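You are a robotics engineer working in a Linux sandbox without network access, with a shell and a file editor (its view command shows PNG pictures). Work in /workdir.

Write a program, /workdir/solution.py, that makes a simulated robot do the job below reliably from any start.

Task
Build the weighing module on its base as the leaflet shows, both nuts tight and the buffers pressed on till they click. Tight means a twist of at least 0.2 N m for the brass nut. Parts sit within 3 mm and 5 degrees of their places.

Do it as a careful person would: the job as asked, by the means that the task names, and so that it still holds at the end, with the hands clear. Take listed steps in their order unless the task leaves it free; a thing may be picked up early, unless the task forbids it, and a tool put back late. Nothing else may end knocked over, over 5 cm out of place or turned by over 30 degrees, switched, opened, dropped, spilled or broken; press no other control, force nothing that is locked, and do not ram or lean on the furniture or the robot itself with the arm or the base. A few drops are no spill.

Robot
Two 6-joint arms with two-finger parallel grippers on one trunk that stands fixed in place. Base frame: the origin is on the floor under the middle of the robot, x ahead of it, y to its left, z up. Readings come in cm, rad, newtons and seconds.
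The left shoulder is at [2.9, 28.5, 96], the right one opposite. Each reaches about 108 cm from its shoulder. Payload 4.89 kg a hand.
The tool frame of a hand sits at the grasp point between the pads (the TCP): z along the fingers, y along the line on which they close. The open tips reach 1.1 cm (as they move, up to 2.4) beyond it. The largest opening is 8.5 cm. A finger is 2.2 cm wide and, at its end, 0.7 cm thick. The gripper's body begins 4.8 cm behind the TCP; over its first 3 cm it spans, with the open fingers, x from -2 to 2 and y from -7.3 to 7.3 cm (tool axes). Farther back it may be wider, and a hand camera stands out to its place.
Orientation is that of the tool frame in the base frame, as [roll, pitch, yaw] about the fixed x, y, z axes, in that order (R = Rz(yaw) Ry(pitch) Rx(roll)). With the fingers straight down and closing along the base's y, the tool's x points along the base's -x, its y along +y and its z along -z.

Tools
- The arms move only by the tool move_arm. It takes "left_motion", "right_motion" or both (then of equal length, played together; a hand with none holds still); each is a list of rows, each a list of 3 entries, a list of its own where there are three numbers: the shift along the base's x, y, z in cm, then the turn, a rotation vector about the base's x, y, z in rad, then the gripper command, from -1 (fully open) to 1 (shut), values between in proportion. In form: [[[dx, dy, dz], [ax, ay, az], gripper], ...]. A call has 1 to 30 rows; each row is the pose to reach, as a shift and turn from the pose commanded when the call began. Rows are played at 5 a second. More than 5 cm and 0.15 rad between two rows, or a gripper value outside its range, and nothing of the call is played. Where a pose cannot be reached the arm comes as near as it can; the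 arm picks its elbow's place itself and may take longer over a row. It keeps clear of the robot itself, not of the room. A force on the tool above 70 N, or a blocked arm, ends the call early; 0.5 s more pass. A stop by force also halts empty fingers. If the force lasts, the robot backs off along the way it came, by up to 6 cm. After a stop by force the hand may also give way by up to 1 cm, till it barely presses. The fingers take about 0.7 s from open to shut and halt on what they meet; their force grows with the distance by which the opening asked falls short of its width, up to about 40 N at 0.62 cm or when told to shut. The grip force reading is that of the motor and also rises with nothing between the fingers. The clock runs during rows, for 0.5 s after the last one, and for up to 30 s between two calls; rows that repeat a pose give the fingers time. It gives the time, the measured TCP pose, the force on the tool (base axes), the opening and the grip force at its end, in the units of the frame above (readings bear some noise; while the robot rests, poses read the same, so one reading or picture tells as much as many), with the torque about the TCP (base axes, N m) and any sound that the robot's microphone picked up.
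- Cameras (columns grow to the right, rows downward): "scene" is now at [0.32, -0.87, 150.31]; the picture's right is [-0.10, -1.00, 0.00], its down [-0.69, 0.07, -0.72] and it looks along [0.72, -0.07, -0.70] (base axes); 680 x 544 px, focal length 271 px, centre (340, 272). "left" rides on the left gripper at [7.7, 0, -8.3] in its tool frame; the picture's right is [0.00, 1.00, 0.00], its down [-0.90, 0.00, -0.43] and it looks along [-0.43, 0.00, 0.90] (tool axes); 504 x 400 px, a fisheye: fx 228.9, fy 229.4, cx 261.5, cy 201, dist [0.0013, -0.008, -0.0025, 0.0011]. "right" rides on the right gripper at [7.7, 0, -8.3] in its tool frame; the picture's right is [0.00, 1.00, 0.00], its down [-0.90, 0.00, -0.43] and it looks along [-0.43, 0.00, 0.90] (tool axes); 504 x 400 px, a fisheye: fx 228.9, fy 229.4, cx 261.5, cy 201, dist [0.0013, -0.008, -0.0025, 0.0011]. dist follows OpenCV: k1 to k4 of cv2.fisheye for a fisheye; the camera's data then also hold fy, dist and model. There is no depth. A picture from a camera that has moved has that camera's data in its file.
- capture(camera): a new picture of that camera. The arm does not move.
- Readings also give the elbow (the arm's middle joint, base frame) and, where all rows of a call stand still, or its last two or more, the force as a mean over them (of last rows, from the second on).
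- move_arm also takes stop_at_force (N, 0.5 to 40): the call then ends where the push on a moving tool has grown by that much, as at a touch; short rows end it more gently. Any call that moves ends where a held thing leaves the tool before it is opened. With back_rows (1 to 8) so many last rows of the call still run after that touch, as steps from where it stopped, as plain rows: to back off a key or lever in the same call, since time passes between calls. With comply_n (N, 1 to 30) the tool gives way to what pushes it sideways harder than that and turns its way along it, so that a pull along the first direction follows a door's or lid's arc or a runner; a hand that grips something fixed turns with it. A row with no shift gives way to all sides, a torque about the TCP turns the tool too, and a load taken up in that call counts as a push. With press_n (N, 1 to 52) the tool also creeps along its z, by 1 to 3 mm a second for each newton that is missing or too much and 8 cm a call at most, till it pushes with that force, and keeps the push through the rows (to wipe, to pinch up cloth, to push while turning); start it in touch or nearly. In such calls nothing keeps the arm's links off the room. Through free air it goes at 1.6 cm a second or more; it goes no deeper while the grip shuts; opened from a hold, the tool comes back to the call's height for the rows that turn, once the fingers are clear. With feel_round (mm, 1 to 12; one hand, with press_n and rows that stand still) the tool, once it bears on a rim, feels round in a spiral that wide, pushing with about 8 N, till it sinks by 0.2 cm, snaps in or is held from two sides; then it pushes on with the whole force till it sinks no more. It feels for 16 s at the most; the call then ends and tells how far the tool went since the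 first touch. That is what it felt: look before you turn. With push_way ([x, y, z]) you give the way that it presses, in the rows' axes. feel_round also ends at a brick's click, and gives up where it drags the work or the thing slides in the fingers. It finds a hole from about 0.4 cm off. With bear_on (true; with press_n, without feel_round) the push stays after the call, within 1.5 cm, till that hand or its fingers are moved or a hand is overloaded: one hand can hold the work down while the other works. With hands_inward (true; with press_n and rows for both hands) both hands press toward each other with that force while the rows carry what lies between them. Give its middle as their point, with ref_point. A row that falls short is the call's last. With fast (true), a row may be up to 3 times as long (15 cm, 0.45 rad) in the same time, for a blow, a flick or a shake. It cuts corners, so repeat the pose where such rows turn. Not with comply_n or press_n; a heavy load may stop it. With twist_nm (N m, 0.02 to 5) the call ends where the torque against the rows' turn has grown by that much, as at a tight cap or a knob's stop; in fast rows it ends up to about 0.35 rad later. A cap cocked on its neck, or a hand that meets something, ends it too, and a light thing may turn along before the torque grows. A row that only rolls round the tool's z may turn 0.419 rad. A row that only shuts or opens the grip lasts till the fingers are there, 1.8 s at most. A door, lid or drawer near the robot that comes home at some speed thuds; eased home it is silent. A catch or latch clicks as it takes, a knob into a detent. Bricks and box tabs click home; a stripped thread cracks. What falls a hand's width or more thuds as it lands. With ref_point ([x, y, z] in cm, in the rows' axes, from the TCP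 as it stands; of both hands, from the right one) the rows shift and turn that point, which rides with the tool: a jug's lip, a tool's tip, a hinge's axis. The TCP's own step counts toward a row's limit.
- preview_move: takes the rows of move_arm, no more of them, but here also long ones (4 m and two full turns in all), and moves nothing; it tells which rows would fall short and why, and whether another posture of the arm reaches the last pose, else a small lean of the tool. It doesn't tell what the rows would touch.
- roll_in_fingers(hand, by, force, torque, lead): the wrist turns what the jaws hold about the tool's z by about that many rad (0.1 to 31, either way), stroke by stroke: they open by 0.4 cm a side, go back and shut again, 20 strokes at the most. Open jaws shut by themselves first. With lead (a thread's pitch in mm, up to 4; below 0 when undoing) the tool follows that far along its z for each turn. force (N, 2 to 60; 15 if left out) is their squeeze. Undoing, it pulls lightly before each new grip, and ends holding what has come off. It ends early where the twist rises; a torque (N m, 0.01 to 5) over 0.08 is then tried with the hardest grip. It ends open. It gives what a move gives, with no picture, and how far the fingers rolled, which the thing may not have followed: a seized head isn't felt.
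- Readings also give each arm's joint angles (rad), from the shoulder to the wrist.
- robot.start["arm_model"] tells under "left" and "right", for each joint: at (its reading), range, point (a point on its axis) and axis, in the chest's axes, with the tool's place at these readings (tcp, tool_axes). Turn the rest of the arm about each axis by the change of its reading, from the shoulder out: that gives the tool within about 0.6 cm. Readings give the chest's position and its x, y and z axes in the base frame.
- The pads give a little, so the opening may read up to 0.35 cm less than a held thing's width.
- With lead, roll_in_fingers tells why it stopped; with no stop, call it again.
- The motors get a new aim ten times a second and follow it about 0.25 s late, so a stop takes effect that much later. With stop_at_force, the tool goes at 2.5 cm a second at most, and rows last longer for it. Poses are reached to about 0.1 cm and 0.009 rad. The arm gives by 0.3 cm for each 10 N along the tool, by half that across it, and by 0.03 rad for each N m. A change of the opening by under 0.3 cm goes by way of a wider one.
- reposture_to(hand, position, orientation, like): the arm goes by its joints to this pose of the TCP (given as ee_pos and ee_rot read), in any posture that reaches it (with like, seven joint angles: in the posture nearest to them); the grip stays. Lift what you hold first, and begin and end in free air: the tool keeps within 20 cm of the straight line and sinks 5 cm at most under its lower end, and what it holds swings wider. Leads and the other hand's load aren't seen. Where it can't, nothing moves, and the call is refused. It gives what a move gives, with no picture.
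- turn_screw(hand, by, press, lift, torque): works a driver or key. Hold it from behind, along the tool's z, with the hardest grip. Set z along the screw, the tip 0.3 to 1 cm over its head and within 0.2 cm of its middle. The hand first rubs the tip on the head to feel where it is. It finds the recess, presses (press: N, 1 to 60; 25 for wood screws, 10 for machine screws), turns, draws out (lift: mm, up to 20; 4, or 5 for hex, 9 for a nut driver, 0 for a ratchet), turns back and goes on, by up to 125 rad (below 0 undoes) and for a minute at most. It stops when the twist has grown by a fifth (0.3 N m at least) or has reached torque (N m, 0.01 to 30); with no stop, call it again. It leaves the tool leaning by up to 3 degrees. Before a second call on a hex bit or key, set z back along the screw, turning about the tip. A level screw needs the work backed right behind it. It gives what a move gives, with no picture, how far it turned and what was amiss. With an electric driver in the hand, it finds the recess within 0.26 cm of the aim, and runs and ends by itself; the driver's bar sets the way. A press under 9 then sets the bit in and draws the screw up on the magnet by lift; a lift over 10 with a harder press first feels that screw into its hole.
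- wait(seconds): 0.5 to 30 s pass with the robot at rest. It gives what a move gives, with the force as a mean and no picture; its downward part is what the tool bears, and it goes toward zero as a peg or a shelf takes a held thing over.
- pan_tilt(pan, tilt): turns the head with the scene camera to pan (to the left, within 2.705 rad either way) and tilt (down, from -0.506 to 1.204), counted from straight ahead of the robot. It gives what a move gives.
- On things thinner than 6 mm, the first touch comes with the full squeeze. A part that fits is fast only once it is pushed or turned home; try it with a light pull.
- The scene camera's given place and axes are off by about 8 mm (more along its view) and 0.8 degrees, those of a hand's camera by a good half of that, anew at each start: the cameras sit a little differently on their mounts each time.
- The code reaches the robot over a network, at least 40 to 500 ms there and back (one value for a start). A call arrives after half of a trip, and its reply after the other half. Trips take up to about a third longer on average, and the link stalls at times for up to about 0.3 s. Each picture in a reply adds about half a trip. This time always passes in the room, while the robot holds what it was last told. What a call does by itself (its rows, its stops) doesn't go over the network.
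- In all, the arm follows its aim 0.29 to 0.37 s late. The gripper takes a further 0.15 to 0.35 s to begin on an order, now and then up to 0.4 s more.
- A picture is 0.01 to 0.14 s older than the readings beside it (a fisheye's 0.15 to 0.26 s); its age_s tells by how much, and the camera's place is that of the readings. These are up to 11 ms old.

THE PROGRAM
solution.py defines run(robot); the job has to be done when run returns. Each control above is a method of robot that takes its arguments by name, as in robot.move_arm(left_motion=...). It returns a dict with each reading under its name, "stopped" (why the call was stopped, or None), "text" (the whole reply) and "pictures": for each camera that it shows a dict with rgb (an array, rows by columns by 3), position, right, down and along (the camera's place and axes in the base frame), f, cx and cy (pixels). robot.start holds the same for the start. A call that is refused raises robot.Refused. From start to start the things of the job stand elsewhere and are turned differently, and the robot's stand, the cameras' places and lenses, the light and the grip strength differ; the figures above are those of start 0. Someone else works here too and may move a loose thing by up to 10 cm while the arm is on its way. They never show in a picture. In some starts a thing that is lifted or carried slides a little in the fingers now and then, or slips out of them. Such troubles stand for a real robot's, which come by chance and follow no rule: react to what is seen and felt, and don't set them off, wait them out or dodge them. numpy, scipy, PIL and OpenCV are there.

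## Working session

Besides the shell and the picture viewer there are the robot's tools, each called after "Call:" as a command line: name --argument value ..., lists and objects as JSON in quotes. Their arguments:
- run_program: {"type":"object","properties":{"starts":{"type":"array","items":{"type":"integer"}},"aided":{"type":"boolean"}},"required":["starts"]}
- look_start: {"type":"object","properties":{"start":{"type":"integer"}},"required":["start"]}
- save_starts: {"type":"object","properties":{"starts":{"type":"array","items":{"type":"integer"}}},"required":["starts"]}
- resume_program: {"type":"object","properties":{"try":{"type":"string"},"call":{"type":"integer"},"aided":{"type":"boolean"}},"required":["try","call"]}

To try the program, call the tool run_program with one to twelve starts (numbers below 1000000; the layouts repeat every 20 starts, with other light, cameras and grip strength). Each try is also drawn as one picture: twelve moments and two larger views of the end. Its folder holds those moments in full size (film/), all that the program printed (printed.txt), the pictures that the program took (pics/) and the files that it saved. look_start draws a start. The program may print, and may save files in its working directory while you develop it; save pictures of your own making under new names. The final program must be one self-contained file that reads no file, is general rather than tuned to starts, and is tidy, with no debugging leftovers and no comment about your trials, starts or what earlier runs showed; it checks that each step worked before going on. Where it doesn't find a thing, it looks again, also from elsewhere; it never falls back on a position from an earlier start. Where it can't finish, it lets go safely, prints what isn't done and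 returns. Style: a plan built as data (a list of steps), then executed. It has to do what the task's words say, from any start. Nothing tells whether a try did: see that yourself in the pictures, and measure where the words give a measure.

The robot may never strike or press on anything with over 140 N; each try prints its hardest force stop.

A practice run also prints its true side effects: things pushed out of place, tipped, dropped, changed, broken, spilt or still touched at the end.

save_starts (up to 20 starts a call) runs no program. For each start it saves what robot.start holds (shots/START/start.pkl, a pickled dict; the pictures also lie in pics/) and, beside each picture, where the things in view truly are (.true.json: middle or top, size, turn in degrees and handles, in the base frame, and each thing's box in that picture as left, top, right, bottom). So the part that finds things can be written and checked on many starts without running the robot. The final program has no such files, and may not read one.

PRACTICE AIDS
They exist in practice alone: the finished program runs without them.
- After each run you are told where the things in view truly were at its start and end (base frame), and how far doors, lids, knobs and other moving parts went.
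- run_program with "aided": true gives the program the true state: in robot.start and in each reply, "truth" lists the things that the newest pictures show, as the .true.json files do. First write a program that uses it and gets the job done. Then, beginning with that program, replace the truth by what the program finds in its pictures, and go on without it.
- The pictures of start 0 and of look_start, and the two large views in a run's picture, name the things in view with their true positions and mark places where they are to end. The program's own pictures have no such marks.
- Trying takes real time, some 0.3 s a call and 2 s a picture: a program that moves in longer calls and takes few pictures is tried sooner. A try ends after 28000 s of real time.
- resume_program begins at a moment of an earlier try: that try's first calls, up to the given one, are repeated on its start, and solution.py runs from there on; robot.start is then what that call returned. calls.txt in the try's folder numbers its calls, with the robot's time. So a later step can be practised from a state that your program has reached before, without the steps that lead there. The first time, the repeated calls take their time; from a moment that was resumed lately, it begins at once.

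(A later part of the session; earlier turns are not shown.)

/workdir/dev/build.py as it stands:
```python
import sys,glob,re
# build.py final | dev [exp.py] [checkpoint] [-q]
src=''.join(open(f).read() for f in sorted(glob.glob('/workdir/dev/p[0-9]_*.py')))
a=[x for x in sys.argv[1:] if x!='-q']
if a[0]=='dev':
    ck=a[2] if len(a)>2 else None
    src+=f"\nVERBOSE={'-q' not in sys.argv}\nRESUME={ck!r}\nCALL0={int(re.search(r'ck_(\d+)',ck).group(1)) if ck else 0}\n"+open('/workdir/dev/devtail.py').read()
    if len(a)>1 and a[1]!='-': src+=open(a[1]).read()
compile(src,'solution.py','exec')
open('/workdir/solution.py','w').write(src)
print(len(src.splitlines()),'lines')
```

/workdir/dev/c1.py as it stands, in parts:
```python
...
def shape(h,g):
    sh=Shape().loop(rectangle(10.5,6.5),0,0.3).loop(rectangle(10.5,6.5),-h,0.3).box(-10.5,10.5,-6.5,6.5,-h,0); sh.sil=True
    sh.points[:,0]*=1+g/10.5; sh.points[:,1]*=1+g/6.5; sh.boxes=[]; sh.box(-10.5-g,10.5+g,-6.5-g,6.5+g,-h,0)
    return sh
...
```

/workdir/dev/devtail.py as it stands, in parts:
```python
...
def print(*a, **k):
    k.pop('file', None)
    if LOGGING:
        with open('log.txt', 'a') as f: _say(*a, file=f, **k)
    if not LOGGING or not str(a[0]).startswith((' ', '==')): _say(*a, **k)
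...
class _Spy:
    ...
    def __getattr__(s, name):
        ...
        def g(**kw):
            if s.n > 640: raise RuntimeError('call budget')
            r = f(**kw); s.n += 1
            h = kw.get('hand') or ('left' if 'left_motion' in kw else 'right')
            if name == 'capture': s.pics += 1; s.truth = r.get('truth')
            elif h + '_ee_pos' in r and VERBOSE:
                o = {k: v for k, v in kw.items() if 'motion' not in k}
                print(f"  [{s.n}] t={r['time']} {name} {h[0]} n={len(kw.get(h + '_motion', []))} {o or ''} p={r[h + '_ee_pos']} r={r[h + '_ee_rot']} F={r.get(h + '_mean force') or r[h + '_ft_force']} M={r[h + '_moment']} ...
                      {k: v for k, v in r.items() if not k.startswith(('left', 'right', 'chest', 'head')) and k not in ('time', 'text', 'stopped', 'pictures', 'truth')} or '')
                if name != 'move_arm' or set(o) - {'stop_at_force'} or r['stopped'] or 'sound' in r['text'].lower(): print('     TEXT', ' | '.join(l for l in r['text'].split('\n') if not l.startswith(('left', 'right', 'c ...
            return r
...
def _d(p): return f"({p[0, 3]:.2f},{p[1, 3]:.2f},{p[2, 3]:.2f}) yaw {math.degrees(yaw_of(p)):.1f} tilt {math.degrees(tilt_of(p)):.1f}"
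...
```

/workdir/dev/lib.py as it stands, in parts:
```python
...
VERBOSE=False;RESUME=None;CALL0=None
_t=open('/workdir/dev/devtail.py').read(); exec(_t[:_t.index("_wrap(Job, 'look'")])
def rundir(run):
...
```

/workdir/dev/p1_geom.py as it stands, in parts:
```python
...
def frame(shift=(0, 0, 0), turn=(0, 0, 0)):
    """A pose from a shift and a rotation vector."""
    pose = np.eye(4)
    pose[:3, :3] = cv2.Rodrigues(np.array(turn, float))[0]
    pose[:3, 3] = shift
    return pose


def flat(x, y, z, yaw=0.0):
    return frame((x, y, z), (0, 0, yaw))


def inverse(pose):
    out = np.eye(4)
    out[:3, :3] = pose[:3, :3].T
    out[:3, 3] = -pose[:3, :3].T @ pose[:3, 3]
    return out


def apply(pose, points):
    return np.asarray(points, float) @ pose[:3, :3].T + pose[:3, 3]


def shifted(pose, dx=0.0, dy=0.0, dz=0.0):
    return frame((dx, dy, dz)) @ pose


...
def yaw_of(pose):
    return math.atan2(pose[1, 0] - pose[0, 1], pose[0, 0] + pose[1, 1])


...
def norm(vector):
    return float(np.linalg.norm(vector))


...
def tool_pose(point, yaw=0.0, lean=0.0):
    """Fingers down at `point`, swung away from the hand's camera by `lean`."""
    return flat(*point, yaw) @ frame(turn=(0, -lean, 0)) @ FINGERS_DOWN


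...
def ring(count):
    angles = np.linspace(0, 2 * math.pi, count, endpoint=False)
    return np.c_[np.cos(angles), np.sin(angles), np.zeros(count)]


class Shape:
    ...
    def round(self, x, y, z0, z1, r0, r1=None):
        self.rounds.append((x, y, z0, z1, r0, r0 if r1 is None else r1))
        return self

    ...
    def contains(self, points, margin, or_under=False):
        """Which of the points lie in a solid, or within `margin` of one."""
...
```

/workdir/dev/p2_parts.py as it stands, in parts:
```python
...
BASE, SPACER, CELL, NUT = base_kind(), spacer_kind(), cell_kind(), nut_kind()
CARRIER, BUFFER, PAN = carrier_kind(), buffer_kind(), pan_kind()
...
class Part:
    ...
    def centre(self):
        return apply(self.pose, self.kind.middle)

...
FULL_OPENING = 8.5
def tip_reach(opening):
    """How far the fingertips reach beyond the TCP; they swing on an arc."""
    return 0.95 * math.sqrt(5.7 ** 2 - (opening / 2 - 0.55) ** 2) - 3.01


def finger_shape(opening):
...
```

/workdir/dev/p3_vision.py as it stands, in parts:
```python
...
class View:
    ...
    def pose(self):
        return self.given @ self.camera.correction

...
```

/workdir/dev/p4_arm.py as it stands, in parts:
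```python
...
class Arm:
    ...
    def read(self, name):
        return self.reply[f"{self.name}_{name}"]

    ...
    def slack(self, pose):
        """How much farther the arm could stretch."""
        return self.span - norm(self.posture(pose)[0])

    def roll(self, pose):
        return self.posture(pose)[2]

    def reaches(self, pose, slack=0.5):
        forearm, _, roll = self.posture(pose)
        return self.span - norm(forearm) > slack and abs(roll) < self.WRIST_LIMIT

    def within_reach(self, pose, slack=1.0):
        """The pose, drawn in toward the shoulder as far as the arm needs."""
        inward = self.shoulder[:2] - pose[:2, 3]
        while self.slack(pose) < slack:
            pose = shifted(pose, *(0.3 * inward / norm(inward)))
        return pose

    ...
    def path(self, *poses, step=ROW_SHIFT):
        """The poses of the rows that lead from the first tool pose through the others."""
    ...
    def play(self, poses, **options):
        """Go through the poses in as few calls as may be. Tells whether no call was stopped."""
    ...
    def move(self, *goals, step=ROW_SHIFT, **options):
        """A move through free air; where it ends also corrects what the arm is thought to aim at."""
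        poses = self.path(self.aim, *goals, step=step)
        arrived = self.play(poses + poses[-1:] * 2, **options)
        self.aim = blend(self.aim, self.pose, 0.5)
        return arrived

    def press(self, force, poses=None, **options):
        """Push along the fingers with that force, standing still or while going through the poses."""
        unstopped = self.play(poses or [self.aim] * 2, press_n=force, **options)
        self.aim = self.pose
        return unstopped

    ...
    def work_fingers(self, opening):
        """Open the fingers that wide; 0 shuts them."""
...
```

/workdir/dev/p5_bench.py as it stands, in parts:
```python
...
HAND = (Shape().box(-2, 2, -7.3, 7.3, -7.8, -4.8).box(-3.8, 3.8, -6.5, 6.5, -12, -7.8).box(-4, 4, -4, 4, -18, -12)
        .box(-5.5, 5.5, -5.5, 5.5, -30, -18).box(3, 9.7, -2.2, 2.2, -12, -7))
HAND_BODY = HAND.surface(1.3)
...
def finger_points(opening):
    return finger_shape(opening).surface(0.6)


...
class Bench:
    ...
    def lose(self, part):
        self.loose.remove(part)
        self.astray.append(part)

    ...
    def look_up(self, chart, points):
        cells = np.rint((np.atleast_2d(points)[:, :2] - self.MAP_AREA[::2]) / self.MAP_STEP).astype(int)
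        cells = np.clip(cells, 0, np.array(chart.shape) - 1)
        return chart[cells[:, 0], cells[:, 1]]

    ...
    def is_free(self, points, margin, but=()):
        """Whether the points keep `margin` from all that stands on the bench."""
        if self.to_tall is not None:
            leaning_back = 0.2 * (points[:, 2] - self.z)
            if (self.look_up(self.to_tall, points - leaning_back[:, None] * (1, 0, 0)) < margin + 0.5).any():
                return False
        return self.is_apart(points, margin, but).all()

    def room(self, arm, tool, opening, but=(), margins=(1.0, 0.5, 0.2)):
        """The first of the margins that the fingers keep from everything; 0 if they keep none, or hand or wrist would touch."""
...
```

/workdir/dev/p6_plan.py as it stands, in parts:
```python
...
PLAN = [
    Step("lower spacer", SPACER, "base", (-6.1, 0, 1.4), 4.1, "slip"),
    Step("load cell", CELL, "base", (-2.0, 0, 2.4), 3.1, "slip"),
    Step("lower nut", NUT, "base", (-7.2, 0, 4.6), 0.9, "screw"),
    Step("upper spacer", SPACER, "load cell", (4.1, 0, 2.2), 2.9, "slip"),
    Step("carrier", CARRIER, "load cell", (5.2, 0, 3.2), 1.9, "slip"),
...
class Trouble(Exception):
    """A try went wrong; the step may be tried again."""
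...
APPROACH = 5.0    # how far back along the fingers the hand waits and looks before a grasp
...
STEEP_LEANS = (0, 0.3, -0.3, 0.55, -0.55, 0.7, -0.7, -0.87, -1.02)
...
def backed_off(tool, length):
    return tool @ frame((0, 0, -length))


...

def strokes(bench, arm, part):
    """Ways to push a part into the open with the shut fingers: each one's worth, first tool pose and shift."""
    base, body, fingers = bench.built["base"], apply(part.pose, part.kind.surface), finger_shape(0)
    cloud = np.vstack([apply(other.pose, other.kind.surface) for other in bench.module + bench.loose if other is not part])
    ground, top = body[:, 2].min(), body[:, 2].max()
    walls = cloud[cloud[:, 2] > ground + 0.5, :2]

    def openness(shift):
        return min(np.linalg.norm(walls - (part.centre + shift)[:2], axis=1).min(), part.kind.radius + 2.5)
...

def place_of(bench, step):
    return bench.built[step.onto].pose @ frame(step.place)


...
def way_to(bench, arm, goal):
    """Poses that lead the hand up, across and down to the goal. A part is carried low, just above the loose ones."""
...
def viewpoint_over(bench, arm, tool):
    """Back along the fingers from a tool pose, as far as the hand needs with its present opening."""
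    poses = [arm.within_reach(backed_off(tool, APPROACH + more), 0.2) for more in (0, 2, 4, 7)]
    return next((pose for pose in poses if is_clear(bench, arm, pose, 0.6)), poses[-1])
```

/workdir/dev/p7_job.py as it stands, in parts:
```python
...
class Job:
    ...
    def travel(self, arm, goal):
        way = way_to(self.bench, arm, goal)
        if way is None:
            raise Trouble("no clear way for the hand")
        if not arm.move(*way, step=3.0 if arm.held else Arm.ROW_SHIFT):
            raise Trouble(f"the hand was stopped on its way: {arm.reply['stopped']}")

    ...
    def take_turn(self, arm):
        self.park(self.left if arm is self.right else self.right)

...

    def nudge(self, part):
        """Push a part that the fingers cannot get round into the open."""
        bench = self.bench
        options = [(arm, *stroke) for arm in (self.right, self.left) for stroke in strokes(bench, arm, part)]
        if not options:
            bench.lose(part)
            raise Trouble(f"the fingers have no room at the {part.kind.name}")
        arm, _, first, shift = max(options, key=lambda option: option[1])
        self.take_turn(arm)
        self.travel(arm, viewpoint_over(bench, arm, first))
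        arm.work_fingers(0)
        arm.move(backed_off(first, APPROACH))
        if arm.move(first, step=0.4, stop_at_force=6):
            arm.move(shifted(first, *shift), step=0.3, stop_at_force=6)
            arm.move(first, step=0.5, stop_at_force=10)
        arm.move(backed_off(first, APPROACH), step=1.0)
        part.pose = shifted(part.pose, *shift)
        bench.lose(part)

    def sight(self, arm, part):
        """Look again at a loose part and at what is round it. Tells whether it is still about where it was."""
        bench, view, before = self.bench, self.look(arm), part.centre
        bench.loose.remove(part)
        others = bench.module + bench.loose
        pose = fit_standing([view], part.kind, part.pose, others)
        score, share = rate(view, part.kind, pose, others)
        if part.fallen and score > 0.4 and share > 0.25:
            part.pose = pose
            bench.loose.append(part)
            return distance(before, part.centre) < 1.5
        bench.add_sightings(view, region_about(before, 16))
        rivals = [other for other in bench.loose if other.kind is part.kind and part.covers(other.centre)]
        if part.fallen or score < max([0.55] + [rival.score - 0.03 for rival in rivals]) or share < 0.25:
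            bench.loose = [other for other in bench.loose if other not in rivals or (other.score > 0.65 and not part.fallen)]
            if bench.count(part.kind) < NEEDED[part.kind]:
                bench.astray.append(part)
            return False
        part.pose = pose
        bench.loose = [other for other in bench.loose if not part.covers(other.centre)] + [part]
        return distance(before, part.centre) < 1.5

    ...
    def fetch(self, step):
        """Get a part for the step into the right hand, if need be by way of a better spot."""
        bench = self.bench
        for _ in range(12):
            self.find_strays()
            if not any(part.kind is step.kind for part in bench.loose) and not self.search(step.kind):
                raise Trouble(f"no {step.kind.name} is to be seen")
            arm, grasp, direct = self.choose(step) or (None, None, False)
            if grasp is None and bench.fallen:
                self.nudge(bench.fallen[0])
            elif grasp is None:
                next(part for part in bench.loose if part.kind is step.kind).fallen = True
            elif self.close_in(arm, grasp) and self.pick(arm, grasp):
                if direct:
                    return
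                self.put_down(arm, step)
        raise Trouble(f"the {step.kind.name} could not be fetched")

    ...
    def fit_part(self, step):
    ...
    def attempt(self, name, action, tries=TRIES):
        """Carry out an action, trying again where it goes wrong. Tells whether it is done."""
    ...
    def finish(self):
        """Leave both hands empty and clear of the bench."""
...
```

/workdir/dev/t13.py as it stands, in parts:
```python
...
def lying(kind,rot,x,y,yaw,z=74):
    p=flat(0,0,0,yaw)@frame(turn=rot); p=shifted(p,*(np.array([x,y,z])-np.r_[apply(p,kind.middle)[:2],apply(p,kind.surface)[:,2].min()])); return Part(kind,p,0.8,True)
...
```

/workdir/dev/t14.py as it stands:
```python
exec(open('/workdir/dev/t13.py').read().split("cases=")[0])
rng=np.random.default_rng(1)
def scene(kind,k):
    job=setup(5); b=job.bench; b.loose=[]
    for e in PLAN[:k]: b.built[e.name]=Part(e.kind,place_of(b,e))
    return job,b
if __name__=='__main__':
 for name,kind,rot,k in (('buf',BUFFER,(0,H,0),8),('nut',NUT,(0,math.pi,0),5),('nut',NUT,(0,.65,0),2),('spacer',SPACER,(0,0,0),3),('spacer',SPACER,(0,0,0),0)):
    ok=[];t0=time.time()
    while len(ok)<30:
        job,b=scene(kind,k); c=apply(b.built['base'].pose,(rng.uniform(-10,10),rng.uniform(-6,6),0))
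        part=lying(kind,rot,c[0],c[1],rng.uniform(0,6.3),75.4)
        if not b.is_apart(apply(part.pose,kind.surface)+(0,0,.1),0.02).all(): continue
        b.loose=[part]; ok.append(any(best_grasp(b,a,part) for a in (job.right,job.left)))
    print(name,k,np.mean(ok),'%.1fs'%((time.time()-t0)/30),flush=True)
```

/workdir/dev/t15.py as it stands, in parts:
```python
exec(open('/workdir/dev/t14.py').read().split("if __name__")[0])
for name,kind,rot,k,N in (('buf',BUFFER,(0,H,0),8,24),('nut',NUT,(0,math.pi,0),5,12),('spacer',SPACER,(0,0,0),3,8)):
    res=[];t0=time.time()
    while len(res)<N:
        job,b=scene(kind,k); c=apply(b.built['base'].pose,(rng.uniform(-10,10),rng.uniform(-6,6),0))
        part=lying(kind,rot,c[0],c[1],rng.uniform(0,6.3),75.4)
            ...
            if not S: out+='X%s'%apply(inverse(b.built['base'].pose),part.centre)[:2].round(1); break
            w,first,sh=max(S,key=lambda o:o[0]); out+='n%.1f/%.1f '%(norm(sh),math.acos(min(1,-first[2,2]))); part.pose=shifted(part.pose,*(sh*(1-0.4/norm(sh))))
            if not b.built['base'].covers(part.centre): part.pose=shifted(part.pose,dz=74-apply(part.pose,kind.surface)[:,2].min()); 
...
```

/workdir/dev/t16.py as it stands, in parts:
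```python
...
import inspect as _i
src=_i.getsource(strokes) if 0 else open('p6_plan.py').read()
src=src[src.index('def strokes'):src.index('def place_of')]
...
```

```bash
cd /workdir/dev && python - <<'E'
s=open('p6_plan.py').read()
a=s.index('def strokes'); b=s.index('def place_of')
s=s[:a]+'''def drags(bench, arm, part):
    """Ways to draw a part into the open under the tips of the shut fingers: each one's worth, first tool pose and shift."""
    others, body = [other for other in bench.module + bench.loose if other is not part], apply(part.pose, part.kind.surface)
    cloud, fingers = np.vstack([apply(other.pose, other.kind.surface) for other in others]), finger_shape(0)
    walls, top = cloud[cloud[:, 2] > body[:, 2].min() + 0.5, :2], np.r_[part.centre[:2], body[:, 2].max()]

    def worth(shift):
        return min(np.linalg.norm(walls - (top + shift)[:2], axis=1).min(), part.kind.radius + 2.5) - 0.08 * norm(shift)

    def slides(shift):
        return bench.look_up(bench.to_edge, top + shift)[0] > 6 and not any(
            other.kind.shape.contains(apply(inverse(other.pose), body + shift + (0, 0, 0.3)), -0.15).any() for other in others)

    def passes(tool):
        points = apply(inverse(tool), cloud)
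        return arm.reaches(tool) and not fingers.contains(points, 0.25).any() and not HAND.contains(points, 0.5).any()

    yaws = yaw_of(others[0].pose) + np.arange(12) * math.pi / 6
    for way in (flat(0, 0, 0, yaw)[:3, 0] for yaw in yaws):
        shifts = list(itertools.takewhile(slides, np.arange(0.7, 8, 0.7)[:, None] * way))
        if max(map(worth, shifts), default=0) < worth(0) + 0.3:
            continue
        for yaw, lean, behind in itertools.product(yaws, (0, 0.45, -0.45, -0.7, -0.95), (0.5, 0, -0.5)):
            first = backed_off(tool_pose(top - behind * way, yaw, lean) @ frame((-1.1 * np.sign(lean), 0, 0)), tip_reach(0))
            if all(passes(backed_off(first, back)) for back in np.arange(-0.3, APPROACH)) and bench.room(arm, backed_off(first, APPROACH), 0):
                shift = max(itertools.takewhile(lambda shift: passes(shifted(first, *shift)), shifts), key=worth, default=0)
                if worth(shift) > worth(0) + 0.3 and bench.room(arm, shifted(first, *shift[:2], 12), 0):
                    yield worth(shift) + behind - 0.4 * abs(lean) - 0.05 * abs(arm.roll(first)), first, shift


'''+s[b:]
open('p6_plan.py','w').write(s)
s=open('t15.py').read().replace('strokes','drags').replace("(sh*(1-0.4/norm(sh)))","sh")
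open('t15.py','w').write(s)
E
python - <<'E'
exec(open('/workdir/dev/lib.py').read())
for lean in (0.45,-0.7):
    first = backed_off(tool_pose((0,0,0), 0, lean) @ frame((-1.1 * np.sign(lean), 0, 0)), tip_reach(0)); p=apply(first,finger_points(0)); print(p[p[:,2]<p[:,2].min()+.01].mean(0))
E
```

```text
[0. 0. 0.]
[0. 0. 0.]
```

```bash
cd /workdir/dev && timeout 570 python t15.py
```

```text
buf 8 G | X[ 6.6 -1.1] | G | X[-3.4  3.5] | X[-0.9 -4.4] | n2.8/0.9 G | n2.8/0.7 G | n3.5/0.5 n2.8/0.5 G | X[ 1.9 -2.9] | n1.4/0.5 G | n3.5/1.0 G | G | G | n2.1/0.0 X[3.3 5.8] | X[ 7.9 -0.9] | G | n4.2/0.5 G | n2.1/1.0 G | G | X[7.3 1.6] | G | G | n1.4/0.5 G | n2.1/0.0 G 3.2s
nut 5 G | n4.2/0.9 G | X[-0.2 -3.4] | X[0.1 3.4] | n4.2/0.9 G | X[ 6.9 -4.5] | X[ 6.8 -1.3] | n1.4/0.5 G | G | G | G | n2.1/0.0 X[3.2 5.5] 5.5s
spacer 3 G | G | G | G | G | G | G | G 0.2s
```

```bash
cd /workdir/dev && python - <<'E'
s=open('p6_plan.py').read()
a=s.index('    yaws = yaw_of(others[0].pose)'); b=s.index('def place_of')
s=s[:a]+'''    ways = ring(12) @ others[0].pose[:3, :3].T
    lanes = [list(itertools.takewhile(slides, np.arange(0.7, 8, 0.7)[:, None] * way)) for way in ways]
    lanes = [lane for lane in lanes if lane and max(map(worth, lane)) > worth(0) + 0.3]
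    for (x, y, _), lean, aside in itertools.product(ways, STEEP_LEANS, [np.zeros(3), *(0.7 * part.kind.high[1] * ways[::2])]):
        first = tool_pose(top + aside, math.atan2(y, x), lean) @ frame((-1.1 * np.sign(lean), 0, -tip_reach(0)))
        if not all(passes(backed_off(first, back)) for back in np.arange(-0.3, APPROACH)) or not bench.room(arm, backed_off(first, APPROACH), 0):
            continue
        for lane in lanes:
            shift = max(itertools.takewhile(lambda shift: passes(shifted(first, *shift)), lane), key=worth, default=0)
            if worth(shift) > worth(0) + 0.3:
                awkward = aside @ shift / norm(shift) + 0.6 * norm(aside) + 0.4 * abs(lean) + 0.05 * abs(arm.roll(first))
                yield worth(shift) - awkward, first, shift


'''+s[b:]
s=s.replace("return arm.reaches(tool) and not fingers.contains(points, 0.25).any() and not HAND.contains(points, 0.5).any()","return (not fingers.contains(points, 0.25).any() and not HAND.contains(points, 0.5).any()\n                and arm.reaches(tool) and bench.is_free(apply(tool, HAND_BODY), 0.6, others + [part]))")
open('p6_plan.py','w').write(s)
E
timeout 570 python t15.py
```

```text
buf 8 G | X[ 6.6 -1.1] | G | X[-3.4  3.5] | X[-0.9 -4.4] | n6.3/0.9 G | n2.8/0.7 G | n1.4/0.6 X[ 1.  -3.4] | X[ 1.9 -2.9] | n2.8/0.3 G | n6.3/1.0 G | G | G | n1.4/0.3 X[3.7 5.2] | X[ 7.9 -0.9] | G | n4.2/0.3 G | n2.1/0.6 G | G | X[7.3 1.6] | G | G | n1.4/0.6 G | n2.1/0.0 X[3.5 5.1] 3.8s
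nut 5 G | n7.0/0.9 G | X[-0.2 -3.4] | X[0.1 3.4] | n7.7/0.9 G | n6.3/1.0 G | X[ 6.8 -1.3] | n1.4/0.3 n4.9/0.3 G | G | G | G | n2.1/0.0 X[3.2 5.5] 5.3s
spacer 3 G | G | G | G | G | G | G | G 0.2s
```

```bash
cd /workdir/dev && cat > t16.py <<'E'
exec(open('/workdir/dev/t14.py').read().split("if __name__")[0])
src=open('p6_plan.py').read()
src=src[src.index('def drags'):src.index('def place_of')]
src=src.replace("        if not all(passes(backed","        C[(sum(passes(backed_off(first, back)) for back in np.arange(-0.3, APPROACH)), bench.room(arm, backed_off(first, APPROACH), 0)>0, len(lanes))]+=1\n        if not all(passes(backed")
exec(src)
for kind,rot,k,xy in ((NUT,(0,math.pi,0),5,(-0.2,-3.4)),(BUFFER,(0,H,0),8,(1.9,-2.9))):
    C=collections.Counter()
    job,b=scene(kind,k); c=apply(b.built['base'].pose,(*xy,0)); part=lying(kind,rot,c[0],c[1],1.5,75.4); b.loose=[part]
    print(len(list(drags(b,job.right,part))),C)
E
python t16.py | head -70
```

```text
0 Counter({(0, True, 8): 223, (np.int64(1), True, 8): 194, (0, False, 8): 158, (np.int64(2), True, 8): 110, (np.int64(3), True, 8): 50, (np.int64(4), True, 8): 13, (np.int64(5), True, 8): 8})
0 Counter({(0, False, 5): 294, (0, True, 5): 115, (np.int64(3), True, 5): 106, (np.int64(1), True, 5): 93, (np.int64(2), True, 5): 90, (np.int64(4), True, 5): 44, (np.int64(5), True, 5): 12, (np.int64(1), False, 5): 2})
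```

```bash
cd /workdir/dev && python - <<'E'
s=open('p6_plan.py').read()
s=s.replace('def drags(bench, arm, part):','def drags(bench, arm, part, margin):').replace('part.kind.radius + 2.5) - 0.08','part.kind.radius + 3.8) - 0.08')
s=s.replace('not fingers.contains(points, 0.25).any() and not HAND.contains(points, 0.5).any()','not fingers.contains(points, margin).any() and not HAND.contains(points, 2 * margin).any()')
open('p6_plan.py','w').write(s)
s=open('p7_job.py').read()
a=s.index('    def nudge(self'); b=s.index('    def sight(self')
s=s[:a]+'''    def drag(self, part):
        """Draw a part that the fingers cannot get round into the open."""
        bench = self.bench
        for margin in (0.25, 0, -0.3):
            if options := [(arm, *drag) for arm in (self.right, self.left) for drag in drags(bench, arm, part, margin)]:
                break
        else:
            bench.lose(part)
            raise Trouble(f"the fingers have no room at the {part.kind.name}")
        arm, _, first, shift = max(options, key=lambda option: option[1])
        self.take_turn(arm)
        self.travel(arm, viewpoint_over(bench, arm, first))
        arm.work_fingers(0)
        arm.move(backed_off(first, APPROACH))
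        if not arm.play(arm.path(arm.aim, backed_off(first, 0.8), step=0.4) + arm.path(backed_off(first, 0.8), backed_off(first, -0.8), step=0.12), stop_at_force=3):
            arm.press(4, arm.path(arm.aim, shifted(arm.aim, *shift), step=0.3), push_way=[0, 0, -1])
            part.pose = shifted(part.pose, *shift)
        arm.move(backed_off(arm.aim, APPROACH), step=0.5, stop_at_force=10)
        bench.lose(part)

'''+s[b:]
s=s.replace('self.nudge(bench','self.drag(bench')
open('p7_job.py','w').write(s)
s=open('devtail.py').read().replace("'nudge'","'drag'").replace('nudged','dragged')
open('devtail.py','w').write(s)
s=open('t15.py').read().replace('S=list(drags(b,job.right,part))','S=list(drags(b,job.right,part,.25)) or list(drags(b,job.right,part,0)) or list(drags(b,job.right,part,-.3))')
open('t15.py','w').write(s)
E
timeout 570 python t15.py
```

```text
buf 8 G | X[ 6.6 -1.1] | G | n2.8/0.6 n4.2/0.6 n2.1/0.3 X[-5.9 11.9] | n6.3/0.7 G | n7.7/0.9 G | n6.3/0.3 G | n1.4/0.6 n7.0/0.3 G | n7.0/0.0 G | n4.9/0.3 G | n7.7/1.0 G | G | G | n5.6/0.3 n2.8/0.3 X[ 3.  12.1] | n6.3/0.9 G | G | n4.9/0.3 G | n5.6/0.6 G | G | n7.0/1.0 G | G | G | n4.9/0.6 G | n5.6/0.5 G 4.0s
nut 5 G | n7.7/0.9 G | n7.7/0.7 G | n7.7/0.6 G | n6.3/0.9 G | n7.7/1.0 G | n7.7/1.0 G | n3.5/0.3 G | G | G | G | n2.1/0.0 n3.5/0.0 n4.2/0.3 G 6.1s
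spacer 3 G | G | G | G | G | G | G | G 0.2s
```

```bash
cd /workdir/dev && python - <<'E'
s=open('p6_plan.py').read()
s=s.replace('''        return min(np.linalg.norm(walls - (top + shift)[:2], axis=1).min(), part.kind.radius + 3.8) - 0.08 * norm(shift)
''','''        spot = top + shift
        cramped = 0.15 * max(3 - arm.slack(tool_pose(spot)), 0) + 0.3 * max(10 - bench.look_up(bench.to_tall, spot)[0], 0)
        return min(np.linalg.norm(walls - spot[:2], axis=1).min(), part.kind.radius + 3.8) - cramped - 0.08 * norm(shift)
''')
open('p6_plan.py','w').write(s)
s=open('devtail.py').read().replace('s.n > 640','s.n > 1000')
open('devtail.py','w').write(s)
E
cat > e6.py <<'E'
def with_drops(job, steps, drops, seed):
    """drops: step name -> number of forced drops"""
    rng, travel = np.random.default_rng(seed), Job.travel
    def dropping(s, arm, goal):
        if arm.held and arm.gripping and drops.get(s.step_name, 0) > 0 and sys._getframe(1).f_code.co_name == 'line_up':
            drops[s.step_name] -= 1
            way = way_to(s.bench, arm, goal)
            k = max(1, int(len(way) * rng.uniform(0.55, 0.95)))
            lean = rng.normal(size=2) * 0.2
            arm.move(*way[:k], arm.within_reach(shifted(way[k - 1], dz=1.5) @ frame(turn=(*lean, 0))), step=3.0)
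            print('  FORCED DROP', arm.held.kind.name, _d(arm.aim @ arm.held.pose), 'in base', apply(inverse(s.bench.built['base'].pose), (arm.aim @ arm.held.pose)[:3, 3]).round(1))
            arm.work_fingers(FULL_OPENING); arm.move(shifted(arm.aim, dz=4)); arm.work_fingers(0)
            raise Trouble('forced drop')
        return travel(s, arm, goal)
    Job.travel = dropping
    undone = list(steps)
    try:
        if job.attempt('prepare', job.prepare, 3):
            while undone:
                job.step_name = undone[0].name
                if not job.attempt(undone[0].name, lambda: job.fit_part(undone[0]), 7): break
                undone.pop(0)
    finally:
        job.finish()
        print('Not done:', [s.name for s in undone])
def experiment(job):
    seed = int(abs(job.robot.start['right_ee_pos'][0] * 100 + job.robot.start['left_ee_pos'][1] * 1000))
    drops = [{}, {'load cell': 1}, {'lower spacer': 1}, {'load cell': 1}][seed % 4]
    print('drops', drops)
    with_drops(job, PLAN[:2], drops, seed)
E
python build.py dev e6.py
```

```text
2106 lines
```

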